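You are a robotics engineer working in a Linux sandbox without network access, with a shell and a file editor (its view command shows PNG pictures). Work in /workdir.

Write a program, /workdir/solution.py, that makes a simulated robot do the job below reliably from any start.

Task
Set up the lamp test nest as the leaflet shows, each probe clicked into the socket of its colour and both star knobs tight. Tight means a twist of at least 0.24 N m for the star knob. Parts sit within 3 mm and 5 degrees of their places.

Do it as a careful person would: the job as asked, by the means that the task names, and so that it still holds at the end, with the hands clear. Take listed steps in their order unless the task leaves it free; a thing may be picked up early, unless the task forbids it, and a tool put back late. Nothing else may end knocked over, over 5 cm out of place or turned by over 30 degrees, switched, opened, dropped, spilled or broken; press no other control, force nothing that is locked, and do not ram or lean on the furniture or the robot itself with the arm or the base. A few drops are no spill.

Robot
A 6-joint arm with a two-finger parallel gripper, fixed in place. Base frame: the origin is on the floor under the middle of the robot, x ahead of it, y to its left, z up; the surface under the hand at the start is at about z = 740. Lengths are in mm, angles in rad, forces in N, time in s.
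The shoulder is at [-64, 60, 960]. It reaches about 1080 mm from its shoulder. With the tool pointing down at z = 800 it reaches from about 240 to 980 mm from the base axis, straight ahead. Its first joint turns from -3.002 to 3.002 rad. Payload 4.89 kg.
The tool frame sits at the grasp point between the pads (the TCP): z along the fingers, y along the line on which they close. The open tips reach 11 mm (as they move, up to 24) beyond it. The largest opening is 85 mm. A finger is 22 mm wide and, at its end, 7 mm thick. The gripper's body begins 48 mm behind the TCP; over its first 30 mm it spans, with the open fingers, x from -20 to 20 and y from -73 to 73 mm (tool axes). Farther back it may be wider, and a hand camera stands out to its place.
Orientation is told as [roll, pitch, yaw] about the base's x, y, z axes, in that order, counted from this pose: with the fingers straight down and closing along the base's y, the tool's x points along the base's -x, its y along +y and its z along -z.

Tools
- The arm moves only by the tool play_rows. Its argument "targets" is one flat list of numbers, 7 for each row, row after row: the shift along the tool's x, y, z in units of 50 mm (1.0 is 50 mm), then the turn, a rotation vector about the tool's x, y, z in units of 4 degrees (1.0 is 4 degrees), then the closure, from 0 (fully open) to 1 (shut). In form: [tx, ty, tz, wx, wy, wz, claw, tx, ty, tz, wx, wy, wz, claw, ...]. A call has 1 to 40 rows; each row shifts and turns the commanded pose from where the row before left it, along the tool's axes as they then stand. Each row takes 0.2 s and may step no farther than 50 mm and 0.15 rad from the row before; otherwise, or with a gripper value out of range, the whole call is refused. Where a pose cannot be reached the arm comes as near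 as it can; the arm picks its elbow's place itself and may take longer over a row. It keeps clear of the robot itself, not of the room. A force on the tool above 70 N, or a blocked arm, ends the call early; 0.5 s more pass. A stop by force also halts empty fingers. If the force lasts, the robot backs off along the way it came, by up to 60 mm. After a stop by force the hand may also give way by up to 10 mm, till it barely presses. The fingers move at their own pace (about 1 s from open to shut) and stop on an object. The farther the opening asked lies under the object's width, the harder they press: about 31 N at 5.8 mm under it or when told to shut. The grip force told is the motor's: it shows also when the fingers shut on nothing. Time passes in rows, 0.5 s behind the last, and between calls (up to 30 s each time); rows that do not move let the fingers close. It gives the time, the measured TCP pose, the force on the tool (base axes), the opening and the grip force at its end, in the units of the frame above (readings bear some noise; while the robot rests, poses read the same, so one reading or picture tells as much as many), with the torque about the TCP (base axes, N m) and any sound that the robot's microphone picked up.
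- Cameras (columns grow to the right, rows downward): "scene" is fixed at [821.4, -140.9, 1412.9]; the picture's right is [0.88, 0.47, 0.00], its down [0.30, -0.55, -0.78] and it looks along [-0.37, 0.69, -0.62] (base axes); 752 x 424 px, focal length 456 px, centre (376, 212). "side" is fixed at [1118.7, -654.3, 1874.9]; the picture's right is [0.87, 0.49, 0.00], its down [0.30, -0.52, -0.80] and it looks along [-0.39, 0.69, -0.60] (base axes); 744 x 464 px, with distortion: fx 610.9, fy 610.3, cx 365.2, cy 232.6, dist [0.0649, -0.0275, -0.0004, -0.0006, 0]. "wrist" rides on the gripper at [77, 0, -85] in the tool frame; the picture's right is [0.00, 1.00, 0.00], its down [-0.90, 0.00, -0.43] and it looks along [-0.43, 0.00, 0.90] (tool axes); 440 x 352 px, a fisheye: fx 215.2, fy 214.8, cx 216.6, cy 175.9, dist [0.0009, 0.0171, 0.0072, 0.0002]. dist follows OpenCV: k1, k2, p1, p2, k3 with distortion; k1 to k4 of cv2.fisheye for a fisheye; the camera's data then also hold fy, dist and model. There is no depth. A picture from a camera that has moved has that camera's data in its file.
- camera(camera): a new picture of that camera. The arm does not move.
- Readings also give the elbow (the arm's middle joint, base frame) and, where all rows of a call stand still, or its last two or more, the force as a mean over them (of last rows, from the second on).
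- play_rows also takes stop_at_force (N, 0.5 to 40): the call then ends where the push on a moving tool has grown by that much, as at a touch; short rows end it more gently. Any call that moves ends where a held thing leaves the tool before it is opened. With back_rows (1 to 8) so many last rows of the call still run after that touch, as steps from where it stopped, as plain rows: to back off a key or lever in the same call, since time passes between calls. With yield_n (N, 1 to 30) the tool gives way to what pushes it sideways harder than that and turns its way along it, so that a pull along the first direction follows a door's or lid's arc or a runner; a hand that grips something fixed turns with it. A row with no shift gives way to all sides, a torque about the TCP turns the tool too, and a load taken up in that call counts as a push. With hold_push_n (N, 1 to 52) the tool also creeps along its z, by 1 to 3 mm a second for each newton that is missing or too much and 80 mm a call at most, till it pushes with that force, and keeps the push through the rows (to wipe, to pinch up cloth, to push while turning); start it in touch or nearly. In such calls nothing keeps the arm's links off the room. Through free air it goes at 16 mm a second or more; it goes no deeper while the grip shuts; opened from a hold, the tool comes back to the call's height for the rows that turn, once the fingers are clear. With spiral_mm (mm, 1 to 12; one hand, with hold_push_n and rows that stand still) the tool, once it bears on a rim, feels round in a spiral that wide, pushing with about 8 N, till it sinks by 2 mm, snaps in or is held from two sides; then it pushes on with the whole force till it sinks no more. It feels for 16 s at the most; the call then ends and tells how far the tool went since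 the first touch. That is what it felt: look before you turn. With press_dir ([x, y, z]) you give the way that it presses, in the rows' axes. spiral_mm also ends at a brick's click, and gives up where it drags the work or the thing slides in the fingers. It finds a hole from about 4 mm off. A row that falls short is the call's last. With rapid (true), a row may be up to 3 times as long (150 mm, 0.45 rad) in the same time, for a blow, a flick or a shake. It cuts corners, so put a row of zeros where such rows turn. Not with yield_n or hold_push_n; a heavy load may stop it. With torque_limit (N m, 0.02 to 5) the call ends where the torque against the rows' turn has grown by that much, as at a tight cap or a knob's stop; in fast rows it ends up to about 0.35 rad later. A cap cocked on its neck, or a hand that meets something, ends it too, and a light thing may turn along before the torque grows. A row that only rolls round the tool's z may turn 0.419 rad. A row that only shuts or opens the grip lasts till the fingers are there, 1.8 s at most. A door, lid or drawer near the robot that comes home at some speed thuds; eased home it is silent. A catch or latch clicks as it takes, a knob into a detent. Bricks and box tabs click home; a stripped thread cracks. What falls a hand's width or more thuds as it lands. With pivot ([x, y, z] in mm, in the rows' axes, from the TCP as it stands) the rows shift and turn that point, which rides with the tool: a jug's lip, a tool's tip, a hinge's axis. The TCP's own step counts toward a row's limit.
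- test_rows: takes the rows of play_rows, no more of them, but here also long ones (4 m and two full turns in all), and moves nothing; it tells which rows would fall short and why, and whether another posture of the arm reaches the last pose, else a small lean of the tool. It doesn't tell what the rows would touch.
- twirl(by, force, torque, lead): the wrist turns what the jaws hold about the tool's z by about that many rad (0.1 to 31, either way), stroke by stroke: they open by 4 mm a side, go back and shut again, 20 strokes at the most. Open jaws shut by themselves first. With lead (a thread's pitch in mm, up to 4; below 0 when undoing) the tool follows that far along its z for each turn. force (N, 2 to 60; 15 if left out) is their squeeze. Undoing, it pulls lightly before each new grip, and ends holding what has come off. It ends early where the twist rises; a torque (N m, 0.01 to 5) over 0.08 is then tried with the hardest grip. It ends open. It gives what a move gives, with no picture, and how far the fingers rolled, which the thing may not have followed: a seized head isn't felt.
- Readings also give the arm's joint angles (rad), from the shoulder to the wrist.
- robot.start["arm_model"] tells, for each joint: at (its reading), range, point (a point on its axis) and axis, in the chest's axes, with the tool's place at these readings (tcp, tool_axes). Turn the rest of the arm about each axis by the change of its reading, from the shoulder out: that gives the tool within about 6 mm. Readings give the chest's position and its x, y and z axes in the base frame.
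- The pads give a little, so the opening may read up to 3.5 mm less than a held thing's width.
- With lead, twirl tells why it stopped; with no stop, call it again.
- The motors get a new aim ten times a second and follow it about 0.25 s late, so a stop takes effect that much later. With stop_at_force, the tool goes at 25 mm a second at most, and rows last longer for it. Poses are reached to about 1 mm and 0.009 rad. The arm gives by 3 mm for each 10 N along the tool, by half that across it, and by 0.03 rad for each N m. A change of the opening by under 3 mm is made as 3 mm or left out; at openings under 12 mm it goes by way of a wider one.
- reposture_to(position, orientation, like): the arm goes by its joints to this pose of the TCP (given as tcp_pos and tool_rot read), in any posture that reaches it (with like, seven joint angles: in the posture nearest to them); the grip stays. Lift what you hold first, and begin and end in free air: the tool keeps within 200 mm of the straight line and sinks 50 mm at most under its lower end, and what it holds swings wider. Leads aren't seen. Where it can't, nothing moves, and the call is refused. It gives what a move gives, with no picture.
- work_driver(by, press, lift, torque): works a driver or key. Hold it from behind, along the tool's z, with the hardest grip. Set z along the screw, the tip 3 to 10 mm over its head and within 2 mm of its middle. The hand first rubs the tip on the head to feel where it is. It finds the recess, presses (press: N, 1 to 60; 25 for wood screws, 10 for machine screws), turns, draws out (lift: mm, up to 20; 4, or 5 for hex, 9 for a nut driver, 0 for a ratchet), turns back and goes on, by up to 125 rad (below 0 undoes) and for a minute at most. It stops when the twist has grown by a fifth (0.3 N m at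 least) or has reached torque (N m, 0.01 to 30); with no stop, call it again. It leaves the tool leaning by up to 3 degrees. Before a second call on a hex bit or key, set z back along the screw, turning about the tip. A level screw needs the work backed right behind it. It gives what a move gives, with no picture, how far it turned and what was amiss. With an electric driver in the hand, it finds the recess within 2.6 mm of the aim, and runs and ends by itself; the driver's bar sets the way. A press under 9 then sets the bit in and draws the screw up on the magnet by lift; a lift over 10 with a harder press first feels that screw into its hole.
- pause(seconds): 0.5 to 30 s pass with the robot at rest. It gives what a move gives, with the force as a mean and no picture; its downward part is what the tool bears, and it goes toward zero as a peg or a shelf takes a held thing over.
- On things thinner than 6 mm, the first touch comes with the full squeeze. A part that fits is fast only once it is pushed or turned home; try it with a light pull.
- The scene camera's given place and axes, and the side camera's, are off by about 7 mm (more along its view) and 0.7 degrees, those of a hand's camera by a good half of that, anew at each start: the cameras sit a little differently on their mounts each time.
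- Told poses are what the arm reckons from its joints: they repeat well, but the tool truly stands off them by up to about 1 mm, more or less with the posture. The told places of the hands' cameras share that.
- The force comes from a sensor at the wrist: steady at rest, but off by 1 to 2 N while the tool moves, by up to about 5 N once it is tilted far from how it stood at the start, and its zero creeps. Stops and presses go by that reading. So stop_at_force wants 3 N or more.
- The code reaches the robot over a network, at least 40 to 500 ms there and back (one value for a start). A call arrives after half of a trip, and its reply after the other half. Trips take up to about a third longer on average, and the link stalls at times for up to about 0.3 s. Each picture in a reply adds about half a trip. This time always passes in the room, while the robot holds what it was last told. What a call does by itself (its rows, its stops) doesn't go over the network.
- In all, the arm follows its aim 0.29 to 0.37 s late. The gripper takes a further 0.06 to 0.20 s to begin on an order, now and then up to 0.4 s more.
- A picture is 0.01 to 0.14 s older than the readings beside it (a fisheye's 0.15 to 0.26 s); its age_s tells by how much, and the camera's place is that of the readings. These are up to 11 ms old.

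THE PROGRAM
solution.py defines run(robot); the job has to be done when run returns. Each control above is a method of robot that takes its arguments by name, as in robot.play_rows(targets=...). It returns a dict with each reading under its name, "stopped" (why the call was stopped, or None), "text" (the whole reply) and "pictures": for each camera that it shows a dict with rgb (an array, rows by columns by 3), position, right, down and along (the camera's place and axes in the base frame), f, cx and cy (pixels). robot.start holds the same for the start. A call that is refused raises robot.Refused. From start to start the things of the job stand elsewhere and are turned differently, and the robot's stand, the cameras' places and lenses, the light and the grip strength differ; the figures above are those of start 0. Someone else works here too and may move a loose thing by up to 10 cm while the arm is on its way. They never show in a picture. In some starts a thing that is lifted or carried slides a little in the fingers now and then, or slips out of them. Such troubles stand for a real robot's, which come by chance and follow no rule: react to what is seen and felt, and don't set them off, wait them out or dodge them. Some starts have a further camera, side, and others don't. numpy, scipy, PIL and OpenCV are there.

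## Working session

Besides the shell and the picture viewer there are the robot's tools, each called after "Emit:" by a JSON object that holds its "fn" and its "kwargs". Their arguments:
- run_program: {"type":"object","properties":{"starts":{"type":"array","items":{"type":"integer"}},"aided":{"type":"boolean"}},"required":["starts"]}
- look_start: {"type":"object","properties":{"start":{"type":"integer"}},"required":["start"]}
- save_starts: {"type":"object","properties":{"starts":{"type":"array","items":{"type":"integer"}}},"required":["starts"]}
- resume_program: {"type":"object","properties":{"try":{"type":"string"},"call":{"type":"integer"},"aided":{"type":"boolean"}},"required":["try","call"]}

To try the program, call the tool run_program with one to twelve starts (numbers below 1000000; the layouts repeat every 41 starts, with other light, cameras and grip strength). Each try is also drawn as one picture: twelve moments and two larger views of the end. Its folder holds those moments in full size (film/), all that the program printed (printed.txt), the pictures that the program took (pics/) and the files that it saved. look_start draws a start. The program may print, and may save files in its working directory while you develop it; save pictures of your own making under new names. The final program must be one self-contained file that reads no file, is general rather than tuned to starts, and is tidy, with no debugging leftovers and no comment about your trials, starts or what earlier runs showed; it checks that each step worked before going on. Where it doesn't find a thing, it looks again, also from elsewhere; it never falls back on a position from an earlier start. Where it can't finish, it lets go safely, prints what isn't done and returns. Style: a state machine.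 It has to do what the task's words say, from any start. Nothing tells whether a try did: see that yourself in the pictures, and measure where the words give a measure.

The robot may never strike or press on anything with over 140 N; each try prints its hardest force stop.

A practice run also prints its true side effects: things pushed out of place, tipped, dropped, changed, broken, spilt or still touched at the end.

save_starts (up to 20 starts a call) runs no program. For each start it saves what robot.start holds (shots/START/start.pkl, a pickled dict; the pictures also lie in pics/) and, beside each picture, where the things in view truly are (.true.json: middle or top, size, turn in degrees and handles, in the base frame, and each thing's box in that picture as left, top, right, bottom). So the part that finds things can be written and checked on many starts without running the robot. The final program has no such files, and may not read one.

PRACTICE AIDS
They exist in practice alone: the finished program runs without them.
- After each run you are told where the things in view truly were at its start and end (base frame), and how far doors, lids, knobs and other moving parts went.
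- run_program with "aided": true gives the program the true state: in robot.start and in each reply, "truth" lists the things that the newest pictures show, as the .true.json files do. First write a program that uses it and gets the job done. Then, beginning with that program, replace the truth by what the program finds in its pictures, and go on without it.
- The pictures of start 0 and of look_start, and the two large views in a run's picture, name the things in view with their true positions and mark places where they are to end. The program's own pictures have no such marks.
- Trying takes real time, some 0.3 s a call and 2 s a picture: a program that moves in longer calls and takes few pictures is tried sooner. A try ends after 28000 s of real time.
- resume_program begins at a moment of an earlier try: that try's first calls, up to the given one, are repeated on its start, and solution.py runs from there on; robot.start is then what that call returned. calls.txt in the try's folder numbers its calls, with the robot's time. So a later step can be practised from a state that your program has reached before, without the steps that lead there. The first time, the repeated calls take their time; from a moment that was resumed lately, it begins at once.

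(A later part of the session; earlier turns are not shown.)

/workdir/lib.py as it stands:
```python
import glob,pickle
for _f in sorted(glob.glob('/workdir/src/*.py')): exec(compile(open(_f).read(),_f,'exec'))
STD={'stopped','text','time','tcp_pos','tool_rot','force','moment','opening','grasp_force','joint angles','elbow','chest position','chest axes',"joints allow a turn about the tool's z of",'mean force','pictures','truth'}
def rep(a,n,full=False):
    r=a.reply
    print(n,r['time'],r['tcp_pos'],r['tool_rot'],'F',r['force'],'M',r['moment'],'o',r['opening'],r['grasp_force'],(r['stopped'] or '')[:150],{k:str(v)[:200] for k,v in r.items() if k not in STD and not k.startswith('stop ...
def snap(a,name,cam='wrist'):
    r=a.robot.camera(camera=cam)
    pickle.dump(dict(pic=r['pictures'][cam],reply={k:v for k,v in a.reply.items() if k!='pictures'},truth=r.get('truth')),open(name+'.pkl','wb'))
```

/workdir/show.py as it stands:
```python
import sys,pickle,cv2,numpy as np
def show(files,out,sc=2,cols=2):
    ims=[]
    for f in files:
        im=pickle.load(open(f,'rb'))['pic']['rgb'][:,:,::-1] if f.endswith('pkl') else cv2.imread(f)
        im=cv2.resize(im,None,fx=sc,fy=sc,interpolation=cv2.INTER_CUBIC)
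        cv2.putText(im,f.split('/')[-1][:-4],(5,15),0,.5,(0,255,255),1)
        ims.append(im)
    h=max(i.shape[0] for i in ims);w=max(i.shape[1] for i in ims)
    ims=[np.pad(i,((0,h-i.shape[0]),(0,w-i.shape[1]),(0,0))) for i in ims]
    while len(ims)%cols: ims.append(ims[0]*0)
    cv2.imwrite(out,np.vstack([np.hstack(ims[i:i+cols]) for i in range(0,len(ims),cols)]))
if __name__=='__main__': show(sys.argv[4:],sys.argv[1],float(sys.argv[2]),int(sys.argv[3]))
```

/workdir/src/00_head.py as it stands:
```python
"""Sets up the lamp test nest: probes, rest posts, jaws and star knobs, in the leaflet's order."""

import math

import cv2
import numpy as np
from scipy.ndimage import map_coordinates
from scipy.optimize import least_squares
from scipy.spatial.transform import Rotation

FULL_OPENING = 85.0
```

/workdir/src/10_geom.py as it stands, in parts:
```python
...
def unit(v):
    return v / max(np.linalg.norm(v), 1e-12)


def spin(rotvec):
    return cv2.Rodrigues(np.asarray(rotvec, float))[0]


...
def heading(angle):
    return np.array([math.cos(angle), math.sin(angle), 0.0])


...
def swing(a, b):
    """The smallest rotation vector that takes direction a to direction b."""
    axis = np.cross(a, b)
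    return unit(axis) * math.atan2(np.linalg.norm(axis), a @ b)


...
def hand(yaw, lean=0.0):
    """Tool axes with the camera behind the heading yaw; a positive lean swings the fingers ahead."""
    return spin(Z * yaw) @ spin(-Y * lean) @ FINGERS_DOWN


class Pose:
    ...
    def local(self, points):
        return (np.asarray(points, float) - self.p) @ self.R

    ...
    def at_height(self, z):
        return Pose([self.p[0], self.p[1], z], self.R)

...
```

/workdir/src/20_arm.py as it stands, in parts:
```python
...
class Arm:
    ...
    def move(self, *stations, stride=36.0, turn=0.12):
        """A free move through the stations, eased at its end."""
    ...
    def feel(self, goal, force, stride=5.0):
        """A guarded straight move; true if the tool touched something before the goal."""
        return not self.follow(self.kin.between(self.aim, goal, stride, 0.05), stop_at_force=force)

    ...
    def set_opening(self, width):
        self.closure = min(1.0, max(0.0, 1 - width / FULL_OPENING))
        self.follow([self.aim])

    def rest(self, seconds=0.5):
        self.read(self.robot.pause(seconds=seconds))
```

```bash
cd /workdir; R=runs/010_start41; head -34 $R/printed.txt | grep -v -E "^(chest|joint|elbow|time|tcp|tool|force|moment|open|grasp)" | cut -c1-330; python3 show.py v/a.png 1.1 4 $R/{p_pre,p_grip,p_up,p_hover,p_in,p_done,s_held,s_hover,j_held,j_hover,k_hover,k_done}.pkl; python3 - <<'E'
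import pickle,cv2
im=pickle.load(open('/workdir/runs/010_start41/p_sc.pkl','rb'))['pic']['rgb'][:,:,::-1]
cv2.imwrite('/workdir/v/b.png',cv2.resize(im,None,fx=1.5,fy=1.5))
E
```

```text
at 10.0 [583.7, 618.9, 766.0] [0.004, -0.002, 2.18] F [0.0, -0.2, 0.4] M [0.05, 0.0, 0.03] o 30.5 0.1  {}
grip 11.5 [583.5, 618.6, 765.8] [-0.004, 0.005, 2.18] F [0.1, 0.1, 0.8] M [0.02, 0.02, 0.0] o 14.0 35.7  {}
laid 23.0 [370.3, 429.4, 765.7] [0.004, 0.003, -0.784] F [0.2, 0.0, 0.2] M [0.03, -0.01, 0.01] o 14.0 35.7 stopped in row 3: the force on the tool changed by as much as was asked; the commanded pose now lies on the row's line, as far along as the tool got {}
pre 35.9 [362.2, 437.4, 789.0] [-0.004, 0.96, 2.351] F [2.2, -1.2, 3.2] M [0.44, 0.56, -0.06] o 30.5 0.0  {}
[ 1.072  0.688  1.85   2.155  2.473 -1.094]
at 37.8 [362.1, 437.5, 764.1] [0.0, 0.958, 2.353] F [2.9, -1.1, 3.2] M [0.43, 0.61, -0.13] o 30.5 0.1  {}
grip 39.1 [362.1, 437.5, 764.0] [0.0, 0.958, 2.354] F [2.6, -1.4, 3.3] M [0.46, 0.59, -0.09] o 14.0 36.1  {}
[ 6.15978145 -0.35940651 38.31815826] [ 0.57515584 -0.00219449  0.81804092]
[ 1.86255945e-04 -2.91721936e-03 -9.99995728e-01]
hover 48.4 [528.1, 549.2, 811.9] [0.0, -0.613, 0.783] F [-0.8, 0.1, 1.2] M [-0.07, 0.0, -0.01] o 14.0 36.0  {}
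[527.71332883 550.03834528 805.92150316]
in 50.5 [527.3, 549.7, 804.0] [0.004, -0.609, 0.784] F [-3.7, 0.8, 0.9] M [-0.06, 0.05, -0.02] o 14.0 35.5 stopped in row 6: the force on the tool changed by as much as was asked; the commanded pose now lies on the row's line, as far along as the tool got {}
spiral 58.2 [525.9, 549.9, 795.9] [-0.037, -0.646, 0.806] F [-0.1, -0.5, 1.5] M [-0.11, -0.02, -0.09] o 14.0 35.9 stopped in row 5: it sank and bears again, or is held from two sides; the commanded pose is now the measured one {'the tool went since the first touch': '[-1.5, 0.4, -5.4]'}
mean force: [-3.47, -0.46, 8.49]
the tool went since the first touch: [-1.5, 0.4, -5.4]
stopped in row 5: it sank and bears again, or is held from two sides; the commanded pose is now the measured one
20 60.0 [526.0, 549.7, 795.0] [-0.038, -0.661, 0.807] F [-3.2, -4.5, 20.0] M [0.03, -0.1, -0.08] o 14.0 36.2  {}
30 61.7 [526.3, 549.6, 789.7] [-0.037, -0.674, 0.806] F [-2.3, -3.3, 27.3] M [0.2, -0.28, -0.1] o 14.0 35.9  {'heard': 'snap'}
grip 74.4 [526.1, 677.4, 781.9] [-0.002, 0.0, 0.787] F [0.1, 0.2, 0.5] M [-0.02, 0.05, 0.01] o 19.9 36.2  {}
[516.05888629 512.60046813 812.90033933]
in 80.9 [515.5, 512.1, 810.8] [-0.002, 0.0, 0.787] F [-1.0, -0.2, 0.4] M [-0.02, -0.03, 0.01] o 19.9 36.0 stopped in row 7: the force on the tool changed by as much as was asked; the commanded pose now lies on the row's line, as far along as the tool got {}
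```

View /workdir/v/a.png

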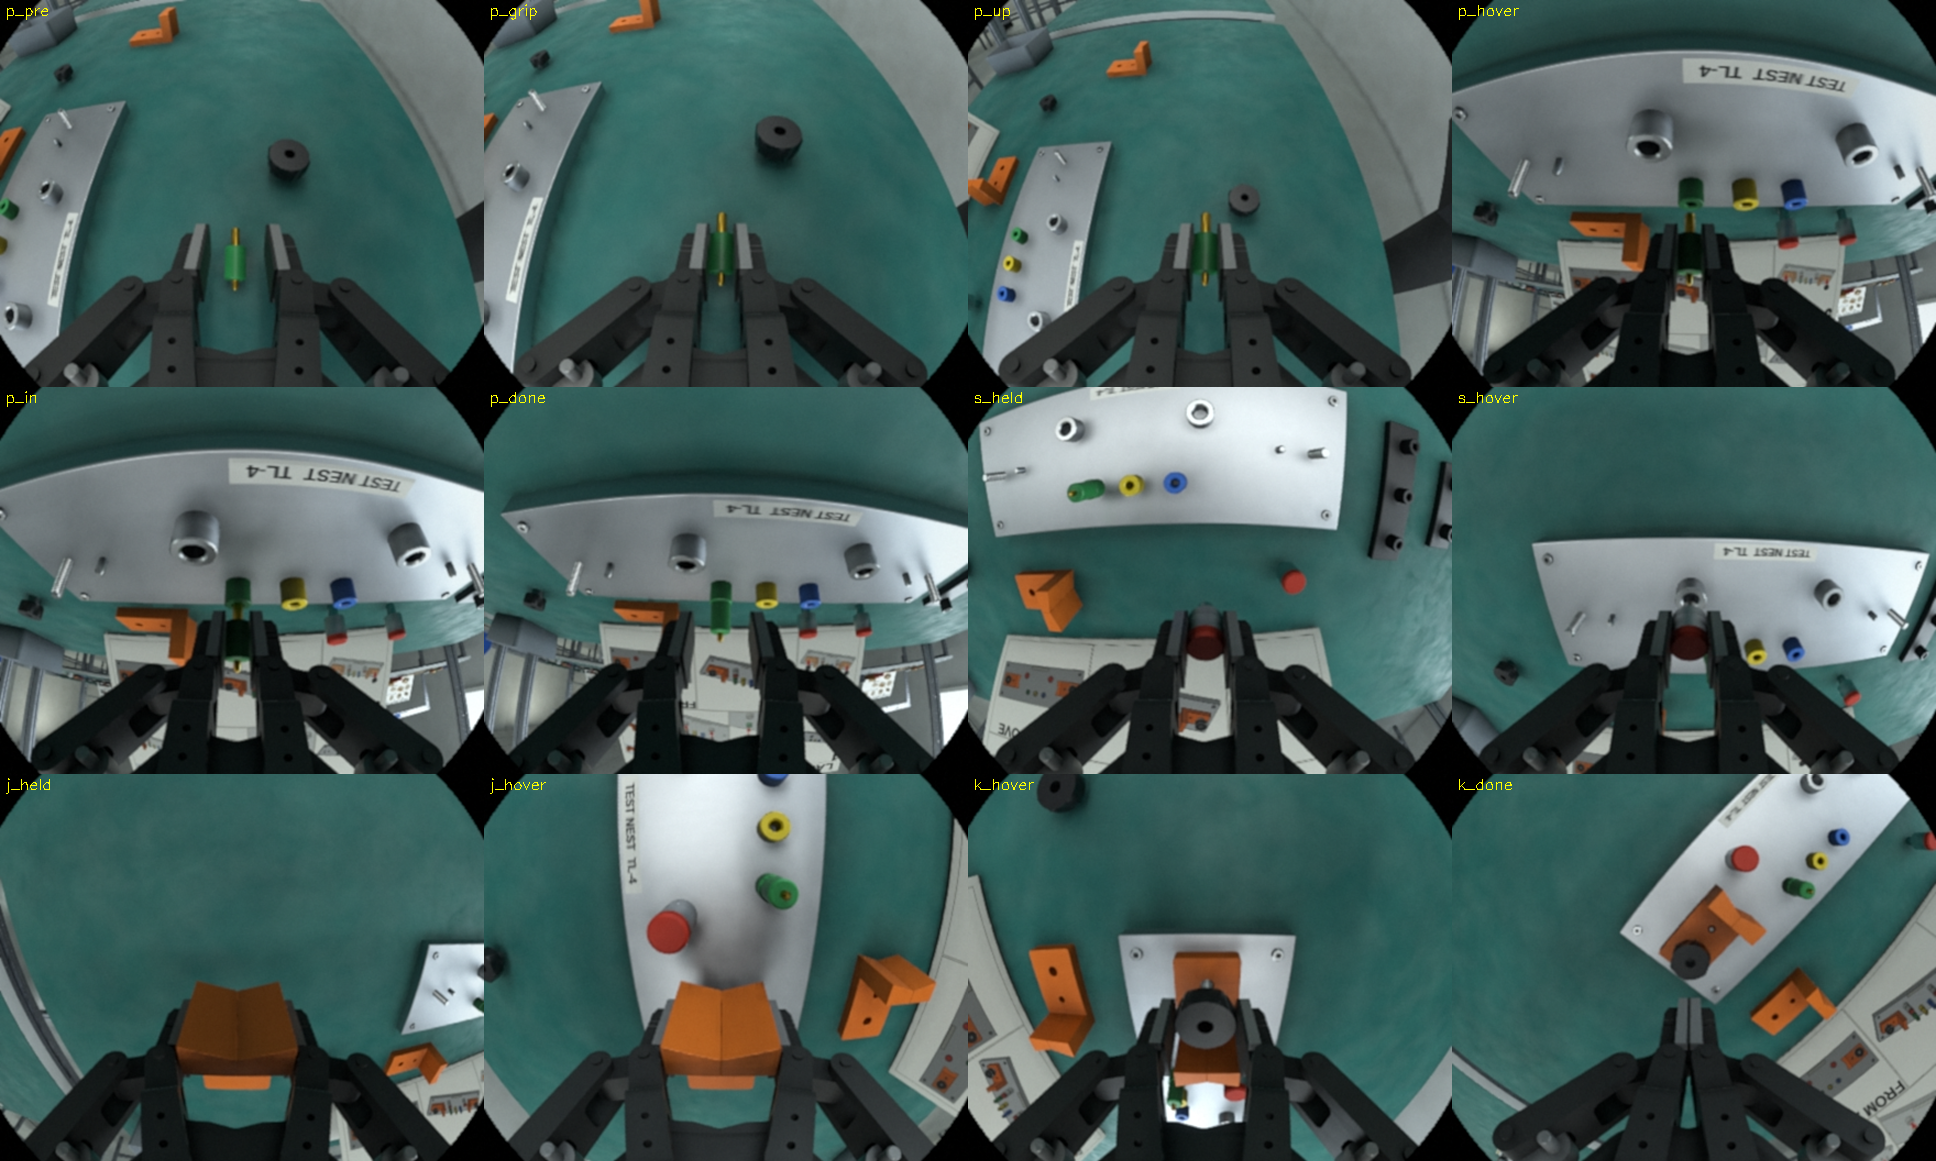

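View /workdir/runs/010_start41/film.png

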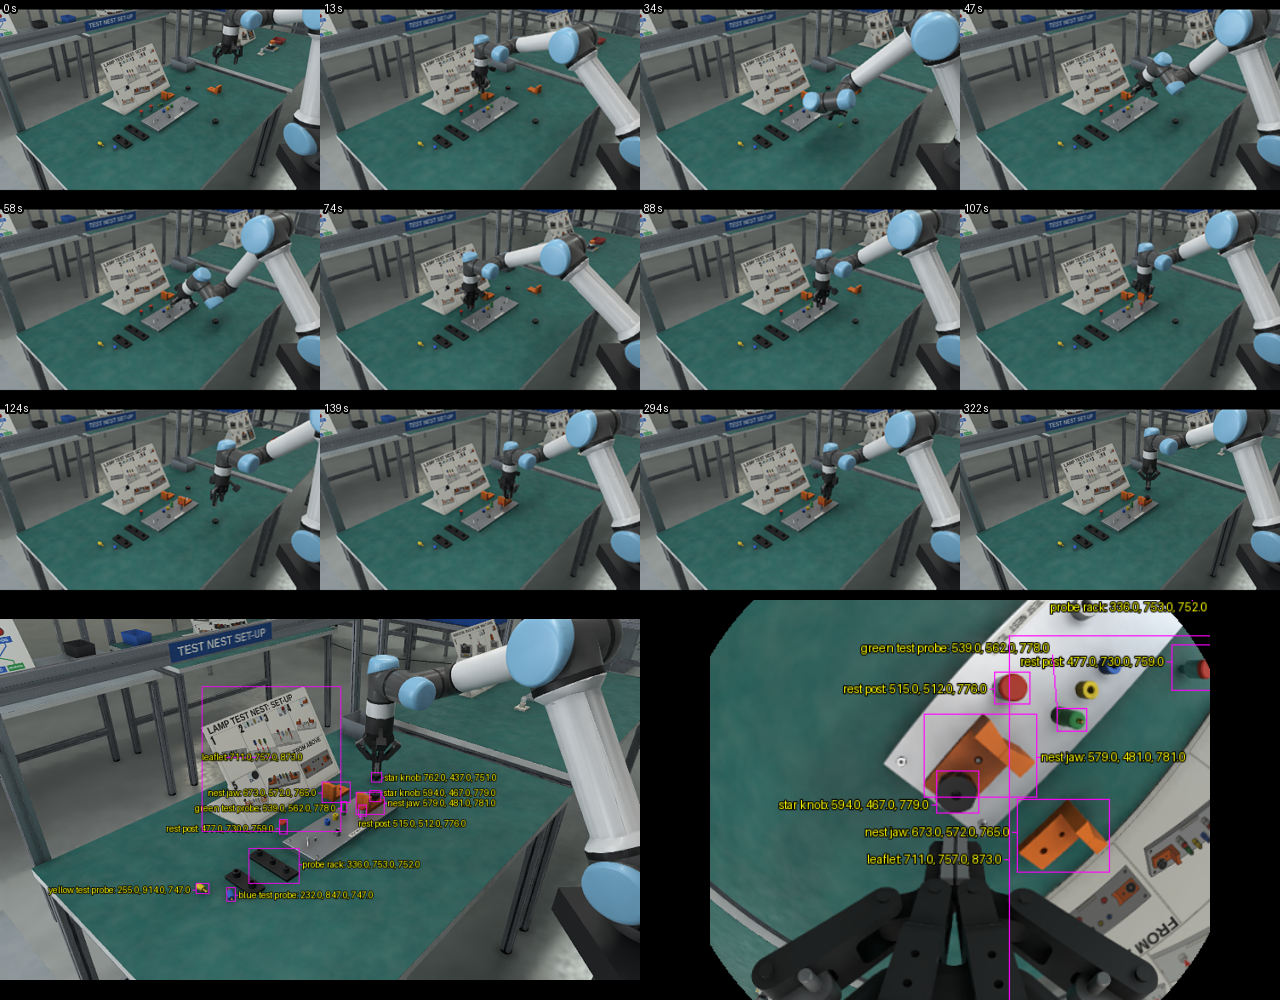

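```bash
cd /workdir; cat > solution.py <<'E'
import sys; sys.path.insert(0,'/workdir')
from lib import *
def run(robot):
    a=Arm(robot); d=np.radians
    def over(p,R,z=850): a.move(a.aim.at_height(max(z,a.aim.p[2])),Pose([p[0],p[1],z],R))
    def near(name):
        T=[t for t in a.robot.camera(camera='wrist')['truth'] if name in t['name']]
        t=min(T,key=lambda t:np.linalg.norm(np.array(t['centre'])-a.pose.p)); return t
    n=0
    for name,P,yaw,w,z in (('knob',[397,347],45,54,773),('post',[526,677],45,40,782),('green',[583.7,618.5],125,30,766),('jaw',[717.4,259.6],41,66,766)):
        R=hand(d(yaw)); a.set_opening(w); over(P,R); a.move(Pose([*P,z+25],R)); a.feel(Pose([*P,z],R),4); a.set_opening(0)
        n+=1; S=np.array([330+0*n,430.])+heading(d(-45))[:2]*(n-2)*70
        log=[]
        try:
            for st in (None,a.aim.at_height(830),Pose([450,400,830],R),Pose([300,500,830],R),Pose([*S,830],R)):
                if st: a.move(st)
                t=near(name); log.append('%s y%d t%d o%.1f'%(a.pose.local(t['centre']).round(0),t['yaw'],t['tilt'],a.opening))
            a.move(Pose([*S,z+15],R)); a.feel(Pose([*S,z-3],R),3); a.set_opening(w)
        except Setback as e:
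            a.rest(1); t=near(name); log.append('DROP %s %s %s t%d'%(a.reply.get('heard'),a.pose.p,t['centre'],t['tilt']))
        print(name,a.reply['grasp_force'],' | '.join(log))
E
```

```text
(no output)
```

Emit:
{"fn": "run_program", "kwargs": {"starts": [0,82,123,164,205,246,287,328], "aided": true}}

```text
start 0: the program ran to its end; ended at 95 s after 68 calls; force stops 0; side effects: none; picture: runs/011_start0/film.png
truly, at the start (base frame, mm): rest post middle [526.0, 677.0, 759.0], turned -70.0 degrees; nest jaw middle [734.0, 274.0, 765.0], turned -139.0 degrees; rest post middle [477.0, 730.0, 759.0], turned 6.0 degrees; nest jaw middle [673.0, 572.0, 765.0], turned 136.0 degrees; blue test probe middle [232.0, 847.0, 747.0], turned 19.0 degrees; yellow test probe middle [255.0, 914.0, 747.0], turned -133.0 degrees; green test probe middle [582.0, 621.0, 747.0], turned 125.0 degrees; star knob middle [397.0, 347.0, 751.0], turned 18.0 degrees; star knob middle [762.0, 437.0, 751.0], turned 2.0 degrees
truly, at the end (base frame, mm): rest post middle [330.0, 431.0, 759.0], turned -70.0 degrees; nest jaw middle [445.0, 345.0, 765.0], turned -139.0 degrees; rest post middle [477.0, 730.0, 759.0], turned 6.0 degrees; nest jaw middle [673.0, 572.0, 765.0], turned 136.0 degrees; blue test probe middle [232.0, 847.0, 747.0], turned 19.0 degrees; yellow test probe middle [255.0, 914.0, 747.0], turned -133.0 degrees; green test probe middle [376.0, 382.0, 747.0], turned -145.0 degrees; star knob middle [280.0, 480.0, 751.0], turned 19.0 degrees; star knob middle [762.0, 437.0, 751.0], turned 2.0 degrees; probe rack middle [336.0, 753.0, 752.0], turned -45.0 degrees
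knob 0.1 [ 0.  0. 21.] y18 t1 o33.9 | [-0.  1. 22.] y18 t1 o33.9 | [-0.  1. 22.] y19 t1 o33.9 | [ 0.  1. 22.] y19 t1 o33.9 | [ 0.  1. 21.] y19 t1 o33.9
post 0.1 [-1.  1. 22.] y-70 t0 o19.9 | [-0.  1. 22.] y-70 t0 o19.9 | [-2.  1. 21.] y-70 t0 o19.9 | [-1.  1. 22.] y-70 t0 o19.9 | [-1.  1. 22.] y-70 t0 o19.9
green 0.1 [-3.  0. 18.] y-135 t90 o14.0 | [-4.  1. 19.] y-135 t90 o14.0 | [-4.  0. 18.] y-136 t90 o14.0 | [-3. -0. 19.] y-134 t90 o14.0 | [-3.  0. 18.] y-138 t90 o14.0
jaw 0.0 [-22.   1.   2.] y-139 t0 o44.1 | [-23.   1.   1.] y-139 t0 o44.1 | [-22.   1.   1.] y-139 t0 o44.1 | [-22.   1.   1.] y-139 t0 o44.1 | [-22.   1.   1.] y-139 t0 o44.1

start 82: the program ran to its end; ended at 129 s after 68 calls; force stops 0; side effects: none; picture: runs/011_start82/film.png
truly, at the start (base frame, mm): rest post middle [526.0, 677.0, 759.0], turned -70.0 degrees; nest jaw middle [734.0, 274.0, 765.0], turned -139.0 degrees; rest post middle [477.0, 730.0, 759.0], turned 6.0 degrees; nest jaw middle [673.0, 572.0, 765.0], turned 136.0 degrees; blue test probe middle [232.0, 847.0, 747.0], turned 19.0 degrees; yellow test probe middle [255.0, 914.0, 747.0], turned -133.0 degrees; green test probe middle [582.0, 621.0, 747.0], turned 125.0 degrees; star knob middle [397.0, 347.0, 751.0], turned 18.0 degrees; star knob middle [762.0, 437.0, 751.0], turned 2.0 degrees
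truly, at the end (base frame, mm): rest post middle [331.0, 430.0, 759.0], turned -70.0 degrees; nest jaw middle [446.0, 345.0, 765.0], turned -139.0 degrees; rest post middle [477.0, 730.0, 759.0], turned 6.0 degrees; nest jaw middle [673.0, 572.0, 765.0], turned 136.0 degrees; blue test probe middle [232.0, 847.0, 747.0], turned 19.0 degrees; yellow test probe middle [255.0, 914.0, 747.0], turned -133.0 degrees; green test probe middle [378.0, 384.0, 747.0], turned 35.0 degrees; star knob middle [280.0, 480.0, 751.0], turned 18.0 degrees; star knob middle [762.0, 437.0, 751.0], turned 2.0 degrees; probe rack middle [336.0, 753.0, 752.0], turned -45.0 degrees
knob 0.0 [ 0.  0. 21.] y18 t1 o34.0 | [-0.  0. 22.] y18 t1 o34.0 | [-1. -0. 22.] y18 t1 o34.0 | [ 0. -0. 21.] y18 t1 o34.0 | [ 1.  0. 22.] y18 t1 o34.0
post 0.0 [-1.  1. 24.] y-70 t1 o20.0 | [-0. -0. 24.] y-70 t0 o20.0 | [-1. -0. 23.] y-70 t0 o20.0 | [-0. -0. 23.] y-70 t0 o20.0 | [-1. -0. 23.] y-70 t0 o20.0
green 0.1 [-3. -1. 20.] y34 t90 o14.0 | [-3.  0. 20.] y34 t90 o13.6 | [-4.  0. 20.] y34 t90 o13.6 | [-4. -0. 20.] y34 t90 o13.6 | [-3. -0. 20.] y34 t90 o13.6
jaw 0.1 [-22.   0.   1.] y-139 t0 o44.0 | [-22.   0.   2.] y-139 t0 o44.0 | [-22.  -0.   1.] y-139 t0 o44.0 | [-22.   0.   1.] y-139 t0 o44.0 | [-22.  -1.   1.] y-139 t0 o44.0

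start 123: the program ran to its end; ended at 110 s after 68 calls; force stops 0; side effects: none; picture: runs/011_start123/film.png
truly, at the start (base frame, mm): rest post middle [526.0, 677.0, 759.0], turned -70.0 degrees; nest jaw middle [734.0, 274.0, 765.0], turned -139.0 degrees; rest post middle [477.0, 730.0, 759.0], turned 6.0 degrees; nest jaw middle [673.0, 572.0, 765.0], turned 136.0 degrees; blue test probe middle [232.0, 847.0, 747.0], turned 19.0 degrees; yellow test probe middle [255.0, 914.0, 747.0], turned -133.0 degrees; green test probe middle [582.0, 621.0, 747.0], turned 125.0 degrees; star knob middle [397.0, 347.0, 751.0], turned 18.0 degrees; star knob middle [762.0, 437.0, 751.0], turned 2.0 degrees
truly, at the end (base frame, mm): rest post middle [330.0, 431.0, 759.0], turned -70.0 degrees; nest jaw middle [445.0, 345.0, 765.0], turned -139.0 degrees; rest post middle [477.0, 730.0, 759.0], turned 6.0 degrees; nest jaw middle [673.0, 572.0, 765.0], turned 136.0 degrees; blue test probe middle [232.0, 847.0, 747.0], turned 19.0 degrees; yellow test probe middle [255.0, 914.0, 747.0], turned -133.0 degrees; green test probe middle [378.0, 384.0, 747.0], turned 35.0 degrees; star knob middle [281.0, 480.0, 751.0], turned 18.0 degrees; star knob middle [762.0, 437.0, 751.0], turned 2.0 degrees; probe rack middle [336.0, 753.0, 752.0], turned -45.0 degrees
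knob 0.1 [-0.  0. 21.] y18 t1 o34.0 | [-0.  0. 22.] y18 t1 o34.0 | [-1.  1. 21.] y18 t1 o34.0 | [-0.  0. 22.] y18 t1 o34.0 | [ 0.  1. 22.] y18 t1 o34.0
post 0.1 [-0.  1. 22.] y-70 t0 o20.0 | [-0.  1. 23.] y-70 t0 o20.0 | [-1.  0. 22.] y-70 t0 o20.0 | [ 0.  1. 22.] y-70 t0 o20.0 | [-1.  0. 22.] y-70 t0 o20.0
green 0.0 [-4.  1. 19.] y37 t90 o14.0 | [-4.  1. 19.] y37 t90 o14.0 | [-4.  1. 18.] y37 t90 o14.0 | [-3.  0. 19.] y36 t90 o14.0 | [-4.  1. 19.] y38 t90 o14.0
jaw 0.1 [-23.   1.   1.] y-139 t0 o44.0 | [-22.   1.   1.] y-139 t0 o44.0 | [-22.   1.   1.] y-139 t0 o44.0 | [-21.   0.   1.] y-139 t0 o44.0 | [-21.   0.   1.] y-139 t0 o44.0

start 164: the program ran to its end; ended at 105 s after 68 calls; force stops 0; side effects: none; picture: runs/011_start164/film.png
truly, at the start (base frame, mm): rest post middle [526.0, 678.0, 759.0], turned -70.0 degrees; nest jaw middle [734.0, 274.0, 765.0], turned -139.0 degrees; rest post middle [477.0, 731.0, 759.0], turned 6.0 degrees; nest jaw middle [673.0, 572.0, 765.0], turned 136.0 degrees; blue test probe middle [232.0, 847.0, 747.0], turned 19.0 degrees; yellow test probe middle [255.0, 914.0, 747.0], turned -133.0 degrees; green test probe middle [581.0, 621.0, 747.0], turned 125.0 degrees; star knob middle [397.0, 347.0, 751.0], turned 18.0 degrees; star knob middle [762.0, 438.0, 751.0], turned 2.0 degrees; probe rack middle [336.0, 753.0, 752.0], turned -45.0 degrees; post rack middle [272.0, 817.0, 752.0], turned -45.0 degrees
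truly, at the end (base frame, mm): rest post middle [330.0, 431.0, 759.0], turned -70.0 degrees; nest jaw middle [445.0, 345.0, 765.0], turned -139.0 degrees; rest post middle [477.0, 731.0, 759.0], turned 6.0 degrees; nest jaw middle [673.0, 572.0, 765.0], turned 136.0 degrees; blue test probe middle [232.0, 847.0, 747.0], turned 19.0 degrees; yellow test probe middle [255.0, 914.0, 747.0], turned -133.0 degrees; green test probe middle [378.0, 383.0, 747.0], turned 35.0 degrees; star knob middle [281.0, 480.0, 751.0], turned 18.0 degrees; star knob middle [762.0, 438.0, 751.0], turned 2.0 degrees; probe rack middle [336.0, 753.0, 752.0], turned -45.0 degrees
knob 0.0 [ 0.  0. 21.] y18 t0 o33.9 | [ 0.  0. 22.] y18 t0 o33.9 | [-0.  0. 22.] y18 t0 o33.9 | [ 0.  0. 22.] y18 t0 o33.9 | [-1. -0. 21.] y18 t1 o33.9
post 0.1 [ 0.  0. 24.] y-70 t1 o19.9 | [ 0.  0. 23.] y-70 t1 o19.9 | [ 0.  0. 23.] y-70 t1 o19.9 | [ 0. -0. 24.] y-70 t1 o19.9 | [ 0.  0. 23.] y-70 t1 o19.9
green 0.1 [-3. -0. 19.] y35 t90 o14.0 | [-2.  0. 19.] y35 t90 o14.0 | [-3. -0. 19.] y35 t90 o14.0 | [-3. -0. 19.] y35 t90 o14.0 | [-3. -1. 19.] y36 t90 o13.7
jaw 0.1 [-21.  -0.   1.] y-139 t0 o44.1 | [-22.  -0.   1.] y-139 t0 o44.1 | [-22.  -0.   1.] y-139 t0 o44.1 | [-22.  -0.   1.] y-139 t0 o44.1 | [-21.  -0.   1.] y-139 t0 o44.1

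start 205: the program ran to its end; ended at 109 s after 68 calls; force stops 0; side effects: none; picture: runs/011_start205/film.png
truly, at the start (base frame, mm): rest post middle [526.0, 678.0, 759.0], turned -70.0 degrees; nest jaw middle [734.0, 274.0, 765.0], turned -139.0 degrees; rest post middle [477.0, 731.0, 759.0], turned 6.0 degrees; nest jaw middle [673.0, 572.0, 765.0], turned 136.0 degrees; blue test probe middle [232.0, 847.0, 747.0], turned 19.0 degrees; yellow test probe middle [255.0, 914.0, 747.0], turned -133.0 degrees; green test probe middle [581.0, 621.0, 747.0], turned 125.0 degrees; star knob middle [397.0, 347.0, 751.0], turned 18.0 degrees; star knob middle [762.0, 438.0, 751.0], turned 2.0 degrees
truly, at the end (base frame, mm): rest post middle [331.0, 430.0, 759.0], turned -70.0 degrees; nest jaw middle [446.0, 345.0, 765.0], turned -139.0 degrees; rest post middle [477.0, 731.0, 759.0], turned 6.0 degrees; nest jaw middle [673.0, 572.0, 765.0], turned 136.0 degrees; blue test probe middle [232.0, 847.0, 747.0], turned 19.0 degrees; yellow test probe middle [255.0, 914.0, 747.0], turned -133.0 degrees; green test probe middle [378.0, 384.0, 747.0], turned 35.0 degrees; star knob middle [281.0, 480.0, 751.0], turned 18.0 degrees; star knob middle [762.0, 438.0, 751.0], turned 2.0 degrees; probe rack middle [336.0, 753.0, 752.0], turned -45.0 degrees
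knob 0.2 [-0.  0. 21.] y18 t0 o34.0 | [-0.  0. 21.] y18 t0 o34.0 | [-1. -0. 22.] y18 t0 o34.0 | [-1. -1. 21.] y18 t0 o34.0 | [-0.  0. 22.] y18 t0 o34.0
post 0.2 [ 0. -0. 23.] y-70 t0 o19.9 | [ 0. -0. 23.] y-70 t0 o19.9 | [-1.  0. 23.] y-70 t0 o19.9 | [ 0.  0. 23.] y-70 t0 o19.9 | [-0. -0. 23.] y-70 t0 o19.9
green 0.0 [-4. -0. 19.] y34 t90 o13.7 | [-5. -0. 18.] y34 t90 o13.7 | [-4. -0. 18.] y34 t90 o13.7 | [-4. -0. 18.] y30 t90 o13.7 | [-4. -0. 18.] y30 t90 o13.7
jaw 0.0 [-22.   0.   1.] y-139 t0 o43.9 | [-22.   0.   1.] y-139 t0 o43.9 | [-22.   0.   1.] y-139 t0 o43.9 | [-22.   0.   1.] y-139 t0 o43.9 | [-23.  -0.   4.] y-139 t2 o43.9

start 246: the program ran to its end; ended at 103 s after 68 calls; force stops 0; side effects: none; picture: runs/011_start246/film.png
truly, at the start (base frame, mm): rest post middle [526.0, 677.0, 759.0], turned -70.0 degrees; nest jaw middle [734.0, 274.0, 765.0], turned -139.0 degrees; rest post middle [477.0, 730.0, 759.0], turned 6.0 degrees; nest jaw middle [673.0, 572.0, 765.0], turned 136.0 degrees; blue test probe middle [232.0, 847.0, 747.0], turned 19.0 degrees; yellow test probe middle [255.0, 914.0, 747.0], turned -133.0 degrees; green test probe middle [582.0, 621.0, 747.0], turned 125.0 degrees; star knob middle [397.0, 347.0, 751.0], turned 18.0 degrees; star knob middle [762.0, 437.0, 751.0], turned 2.0 degrees
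truly, at the end (base frame, mm): rest post middle [331.0, 430.0, 759.0], turned -70.0 degrees; nest jaw middle [444.0, 344.0, 765.0], turned -139.0 degrees; rest post middle [477.0, 730.0, 759.0], turned 6.0 degrees; nest jaw middle [673.0, 572.0, 765.0], turned 136.0 degrees; blue test probe middle [232.0, 847.0, 747.0], turned 19.0 degrees; yellow test probe middle [255.0, 914.0, 747.0], turned -133.0 degrees; green test probe middle [377.0, 383.0, 747.0], turned 35.0 degrees; star knob middle [280.0, 480.0, 751.0], turned 25.0 degrees; star knob middle [762.0, 437.0, 751.0], turned 2.0 degrees; probe rack middle [336.0, 753.0, 752.0], turned -45.0 degrees
knob 0.1 [-1.  0. 21.] y19 t1 o34.1 | [-0. -0. 22.] y19 t1 o34.1 | [-1. -0. 21.] y19 t1 o34.1 | [-0.  1. 20.] y25 t1 o33.5 | [-0. -0. 21.] y25 t1 o33.5
post 0.0 [-1.  0. 23.] y-70 t1 o20.0 | [-1.  0. 22.] y-70 t1 o20.0 | [-1. -1. 23.] y-70 t1 o20.0 | [-0. -0. 23.] y-70 t1 o20.0 | [-1. -0. 23.] y-70 t1 o20.0
green 0.2 [-3. -0. 19.] y-143 t90 o14.0 | [-3. -0. 19.] y-143 t90 o14.0 | [-3.  0. 19.] y143 t90 o14.0 | [-3.  0. 19.] y36 t90 o13.7 | [-3.  0. 19.] y36 t90 o13.7
jaw 0.1 [-21.   0.   1.] y-139 t0 o43.9 | [-21.  -0.   1.] y-139 t0 o43.9 | [-21.  -0.   1.] y-139 t0 o43.9 | [-21.   0.   1.] y-139 t0 o43.9 | [-21.   0.   1.] y-139 t0 o43.9

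start 287: the program ran to its end; ended at 97 s after 68 calls; force stops 0; side effects: none; picture: runs/011_start287/film.png
truly, at the start (base frame, mm): rest post middle [526.0, 677.0, 759.0], turned -70.0 degrees; nest jaw middle [734.0, 274.0, 765.0], turned -139.0 degrees; rest post middle [477.0, 730.0, 759.0], turned 6.0 degrees; nest jaw middle [673.0, 572.0, 765.0], turned 136.0 degrees; blue test probe middle [232.0, 847.0, 747.0], turned 19.0 degrees; yellow test probe middle [255.0, 914.0, 747.0], turned -133.0 degrees; green test probe middle [582.0, 621.0, 747.0], turned 125.0 degrees; star knob middle [397.0, 347.0, 751.0], turned 18.0 degrees; star knob middle [762.0, 437.0, 751.0], turned 2.0 degrees
truly, at the end (base frame, mm): rest post middle [331.0, 430.0, 759.0], turned -70.0 degrees; nest jaw middle [446.0, 345.0, 765.0], turned -139.0 degrees; rest post middle [477.0, 730.0, 759.0], turned 6.0 degrees; nest jaw middle [673.0, 572.0, 765.0], turned 136.0 degrees; blue test probe middle [232.0, 847.0, 747.0], turned 19.0 degrees; yellow test probe middle [255.0, 914.0, 747.0], turned -133.0 degrees; green test probe middle [377.0, 382.0, 747.0], turned -145.0 degrees; star knob middle [281.0, 480.0, 751.0], turned 18.0 degrees; star knob middle [762.0, 437.0, 751.0], turned 2.0 degrees; probe rack middle [336.0, 753.0, 752.0], turned -45.0 degrees
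knob 0.0 [ 0. -0. 21.] y18 t1 o34.0 | [ 0. -0. 22.] y18 t1 o34.0 | [ 1. -0. 21.] y18 t1 o34.0 | [-0. -0. 22.] y18 t1 o34.0 | [-0. -0. 22.] y18 t1 o34.0
post 0.1 [-0. -0. 23.] y-70 t1 o20.0 | [-0.  0. 23.] y-70 t1 o20.0 | [ 0. -0. 23.] y-70 t1 o20.0 | [-0.  0. 23.] y-70 t1 o20.0 | [ 0. -0. 23.] y-70 t1 o20.0
green 0.0 [-3. -0. 18.] y-139 t90 o14.0 | [-3. -0. 19.] y-139 t90 o14.0 | [-4.  0. 19.] y-140 t90 o14.0 | [-3.  0. 18.] y-138 t90 o14.0 | [-4.  0. 19.] y-140 t90 o14.0
jaw 0.1 [-21.  -0.   1.] y-139 t0 o44.0 | [-21.   0.   1.] y-139 t0 o44.0 | [-22.  -0.   3.] y-139 t2 o44.0 | [-22.  -0.   3.] y-139 t2 o44.0 | [-22.  -0.   3.] y-139 t2 o44.0

start 328: the program ran to its end; ended at 98 s after 68 calls; force stops 0; side effects: none; picture: runs/011_start328/film.png
truly, at the start (base frame, mm): rest post middle [526.0, 677.0, 759.0], turned -70.0 degrees; nest jaw middle [734.0, 274.0, 765.0], turned -139.0 degrees; rest post middle [477.0, 730.0, 759.0], turned 6.0 degrees; nest jaw middle [673.0, 572.0, 765.0], turned 136.0 degrees; blue test probe middle [232.0, 847.0, 747.0], turned 19.0 degrees; yellow test probe middle [255.0, 914.0, 747.0], turned -133.0 degrees; green test probe middle [582.0, 621.0, 747.0], turned 125.0 degrees; star knob middle [397.0, 347.0, 751.0], turned 18.0 degrees; star knob middle [762.0, 437.0, 751.0], turned 2.0 degrees; probe rack middle [336.0, 753.0, 752.0], turned -45.0 degrees; post rack middle [272.0, 817.0, 752.0], turned -45.0 degrees
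truly, at the end (base frame, mm): rest post middle [591.0, 668.0, 750.0], turned -98.0 degrees; nest jaw middle [445.0, 345.0, 765.0], turned -139.0 degrees; rest post middle [477.0, 730.0, 759.0], turned 6.0 degrees; nest jaw middle [673.0, 572.0, 765.0], turned 136.0 degrees; blue test probe middle [232.0, 847.0, 747.0], turned 19.0 degrees; yellow test probe middle [255.0, 914.0, 747.0], turned -133.0 degrees; green test probe middle [377.0, 382.0, 747.0], turned -145.0 degrees; star knob middle [281.0, 480.0, 751.0], turned 18.0 degrees; star knob middle [762.0, 437.0, 751.0], turned 2.0 degrees; probe rack middle [336.0, 753.0, 752.0], turned -45.0 degrees
knob 0.0 [-0.  0. 21.] y18 t0 o34.0 | [-0.  0. 21.] y18 t0 o34.0 | [-1.  0. 21.] y18 t0 o34.0 | [-0.  0. 22.] y18 t0 o34.0 | [-1.  0. 21.] y18 t0 o34.0
post 0.1 [-40. -52.  32.] y-98 t90 o0.0 | [-3. 72. 71.] y6 t0 o0.0 | [-288.   91.   81.] y-98 t90 o0.0 | [-288.   38.   71.] y6 t0 o0.0 | [-316.  110.   71.] y6 t0 o0.0
green 0.1 [-3.  0. 19.] y-159 t90 o13.9 | [-3. -0. 19.] y-159 t90 o13.9 | [-3. -0. 19.] y-160 t90 o13.9 | [-2.  0. 19.] y-159 t90 o13.9 | [-3.  0. 19.] y-160 t90 o13.9
jaw 0.1 [-21.   1.   1.] y-139 t0 o43.9 | [-21.   0.   1.] y-139 t0 o43.9 | [-21.   0.   0.] y-139 t0 o43.9 | [-20.  -0.   1.] y-139 t0 o43.9 | [-20.  -0.   1.] y-139 t0 o43.9
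```

```bash
cd /workdir; cat > src/15_shapes.py <<'E'
# ---------------------------------------------------------------- shapes

class Box:
    def __init__(self, x, y, z, paint=None):
        bounds = np.array([x, y, z], float)
        self.middle, self.half = bounds.mean(1), np.abs(np.diff(bounds)).ravel() / 2
        self.corners = np.array([[a, b, c] for a in x for b in y for c in z], float)
        self.paint = paint

    def distance(self, points):
        over = np.abs(points - self.middle) - self.half
        return np.linalg.norm(np.maximum(over, 0), axis=1) + np.minimum(over.max(1), 0)


class Rod:
    """A cylinder along z."""

    def __init__(self, radius, z, paint=None, at=(0.0, 0.0)):
        self.radius, self.half = radius, (z[1] - z[0]) / 2
        self.middle = np.array([*at, (z[0] + z[1]) / 2])
        ring = np.array([heading(a) for a in np.arange(32) * math.pi / 16]) * radius
        self.corners = np.vstack([ring - Z * self.half, ring + Z * self.half]) + self.middle
        self.paint = paint

    def distance(self, points):
        off = points - self.middle
        over = np.c_[np.hypot(off[:, 0], off[:, 1]) - self.radius, np.abs(off[:, 2]) - self.half]
        return np.linalg.norm(np.maximum(over, 0), axis=1) + np.minimum(over.max(1), 0)


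class Hull:
    """The convex hull of some corners."""

    def __init__(self, corners, paint=None):
        self.corners = np.array(corners, float)
        self.planes = np.unique(ConvexHull(self.corners).equations.round(6), axis=0)
        self.middle = self.corners.mean(0)
        self.paint = paint

    def distance(self, points):
        return (points @ self.planes[:, :3].T + self.planes[:, 3]).max(1)


def skin(shape, spacing):
    """Points spread over a shape's surface."""
    points = []
    for a, b, c in shape.corners[ConvexHull(shape.corners).simplices]:
        n = math.ceil(max(np.linalg.norm(b - a), np.linalg.norm(c - a), np.linalg.norm(c - b)) / spacing * 2)
        i, j = np.triu_indices(n + 1)
        points.append(a + np.outer(i, b - a) / n + np.outer(j - i, c - a) / n)
    points = np.vstack(points)
    points = points[np.argsort(-np.linalg.norm(points - shape.middle, axis=1))]
    return points[np.unique(np.floor(points / spacing), axis=0, return_index=True)[1]]


def tip_reach(opening):
    """How far the fingertips stand beyond the TCP; they swing on links 57.5 mm long."""
    return math.sqrt(57.5 ** 2 - (opening / 2 - 5.5) ** 2) - 32.9


@functools.lru_cache(maxsize=None)
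def finger_shapes(opening):
    """Pads first, then the fingers' backs and their links."""
    gap, tip = opening / 2, tip_reach(opening)
    elbow = 56 + opening / 5
    sections = [
        (11, [(gap, tip), (gap + 7.5, tip), (gap, tip - 39), (gap + 7.5, tip - 39)]),
        (8, [(gap + 7, tip - 10), (gap + 14, tip - 14), (gap + 15, tip - 40), (gap + 7, tip - 40)]),
        (15, [(gap + 1, tip - 38), (gap + 14, tip - 36), (gap + 31, tip - 46), (gap + 31, tip - 56), (gap + 1, tip - 50)]),
        (20, [(gap + 1, tip - 40), (gap + 13, tip - 40), (gap + 31, tip - 50), (elbow, -64), (elbow, -92), (7, -80)])]
    return [Hull([[x, side * y, z] for x in (-half, half) for y, z in outline])
            for half, outline in sections for side in (-1, 1)]


WRIST_SHAPES = [Box((-30, 30), (-44, 44), (-100, -62)), Rod(42, (-200, -85)), Box((30, 90), (-20, 20), (-122, -96)),
                Box((58, 104), (-22, 22), (-122, -74))]
E
sed -i 's/^import math/import functools\nimport math/; s/^from scipy.spatial.transform/from scipy.spatial import ConvexHull\nfrom scipy.spatial.transform/' src/00_head.py
cat > src/30_view.py <<'E'
# ---------------------------------------------------------------- pictures

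class View:
    """A picture with its camera's model."""

    def __init__(self, picture, mount=None, tool=None, opening=None):
        axes = np.array([picture["right"], picture["down"], picture["along"]]).T
        self.told = Pose(picture["position"], Rotation.from_matrix(axes).as_matrix())
        self.pose = self.told @ mount if mount else self.told
        self.focal = np.array([picture["f"], picture.get("fy", picture["f"])])
        self.centre = np.array([picture["cx"], picture["cy"]])
        self.fisheye = picture.get("model") == "fisheye"
        self.dist = np.array(picture.get("dist", [0.0] * 5), float)
        self.tool, self.opening = tool, opening
        self.rgb = np.asarray(picture["rgb"], np.float32)

    def project(self, points, pose=None):
        q = (pose or self.pose).local(np.reshape(points, (-1, 3)))
        off = np.hypot(q[:, 0], q[:, 1]) + 1e-9
        angle = np.arctan2(off, q[:, 2])
        if self.fisheye:
            a = np.minimum(angle, 1.5) ** 2
            k = self.dist
            radius = angle * (1 + a * (k[0] + a * (k[1] + a * (k[2] + a * k[3]))))
        else:
            radius = np.tan(np.minimum(angle, 1.3))
            a = np.minimum(radius, 1.0) ** 2
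            radius = radius * (1 + a * (self.dist[0] + a * self.dist[1]))
        return q[:, :2] * (radius / off)[:, None] * self.focal + self.centre

    def rays(self, pixels):
        pixels = np.array(pixels, float).reshape(-1, 1, 2)
        K = np.array([[self.focal[0], 0, self.centre[0]], [0, self.focal[1], self.centre[1]], [0, 0, 1]])
        flat = (cv2.fisheye if self.fisheye else cv2).undistortPoints(pixels, K, self.dist).reshape(-1, 2)
        return np.c_[flat, np.ones(len(flat))] @ self.pose.R.T

    def on_level(self, pixels, z):
        rays = self.rays(pixels)
        return self.pose.p + rays * (z - self.pose.p[2]) / np.minimum(rays[:, 2:], -1e-6)

    def rim(self, corners):
        """The corners, in order, that bound a convex shape as seen from the camera."""
        rays = corners - self.pose.p
        along = unit((rays / np.linalg.norm(rays, axis=1)[:, None]).mean(0))
        q = rays @ spin(swing(Z, along))
        flat = q[:, :2] / np.maximum(q[:, 2:], 1e-3)
        return cv2.convexHull(flat.astype(np.float32), returnPoints=False).ravel()

    def polygon(self, corners):
        ring = corners[self.rim(corners)]
        t = np.arange(1 if len(ring) > 16 else 8)[None, :, None] / 8
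        return self.project(ring[:, None] * (1 - t) + np.roll(ring, -1, 0)[:, None] * t)

    def silhouette(self, shapes, pose, grow=0):
        mask = np.zeros(self.rgb.shape[:2], np.uint8)
        for shape in shapes:
            cv2.fillPoly(mask, [np.round(self.polygon(pose(shape.corners)) * 16).astype(np.int32)], 1, shift=4)
        return cv2.dilate(mask, np.ones((2 * grow + 1,) * 2, np.uint8)) > 0
E
cat >> lib.py <<'E'
def draw(im,view,shapes,pose,col=(0,255,255),sc=1,off=(0,0)):
    for s in shapes:
        q=(view.polygon(pose(s.corners))-off+.5)*sc-.5
        cv2.polylines(im,[np.round(q*16).astype(np.int32)],True,col,1,cv2.LINE_AA,4)
def big(view,sc=2,box=None,g=.75):
    im=np.uint8(255*np.clip(view.rgb[:,:,::-1]/255,0,1)**g)
    if box is not None:
        im=cv2.copyMakeBorder(im,300,300,300,300,0)[box[1]+300:box[3]+300,box[0]+300:box[2]+300]
    return cv2.resize(im,None,fx=sc,fy=sc,interpolation=cv2.INTER_CUBIC)
def toolpose(r): return Pose(r['tcp_pos'],Rotation.from_euler('xyz',r['tool_rot']).as_matrix()@FINGERS_DOWN)
def sheet(ims,cols,f='/workdir/v/a.png'):
    h=max(i.shape[0] for i in ims);w=max(i.shape[1] for i in ims)
    ims=[np.pad(i,((0,h-i.shape[0]+2),(0,w-i.shape[1]+2),(0,0))) for i in ims]
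    while len(ims)%cols: ims.append(ims[0]*0)
    cv2.imwrite(f,np.vstack([np.hstack(ims[i:i+cols]) for i in range(0,len(ims),cols)]))
E
python3 - <<'E'
from lib import *
ims=[]
for i in (9,4,7,11,2,13,16,20):
    s=pickle.load(open(f'shots/{i}/start.pkl','rb'));v=View(s['pictures']['scene']);T=toolpose(s)
    c=v.project(T([20,0,-70]))[0].astype(int);box=(c[0]-80,c[1]-70,c[0]+80,c[1]+80)
    im=big(v,2.5,box,.6);draw(im,v,finger_shapes(85)+WRIST_SHAPES,T,sc=2.5,off=box[:2]);ims.append(im)
for n in ('p_up','j_held','k_done','p_pre'):
    s=pickle.load(open(f'runs/010_start41/{n}.pkl','rb'));v=View(s['pic']);T=toolpose(s['reply'])
    box=(116,165,316,352);im=big(v,2,box,.6);draw(im,v,finger_shapes(s['reply']['opening']),T,sc=2,off=box[:2]);ims.append(im)
sheet(ims,4)
E
```

```text
(no output)
```

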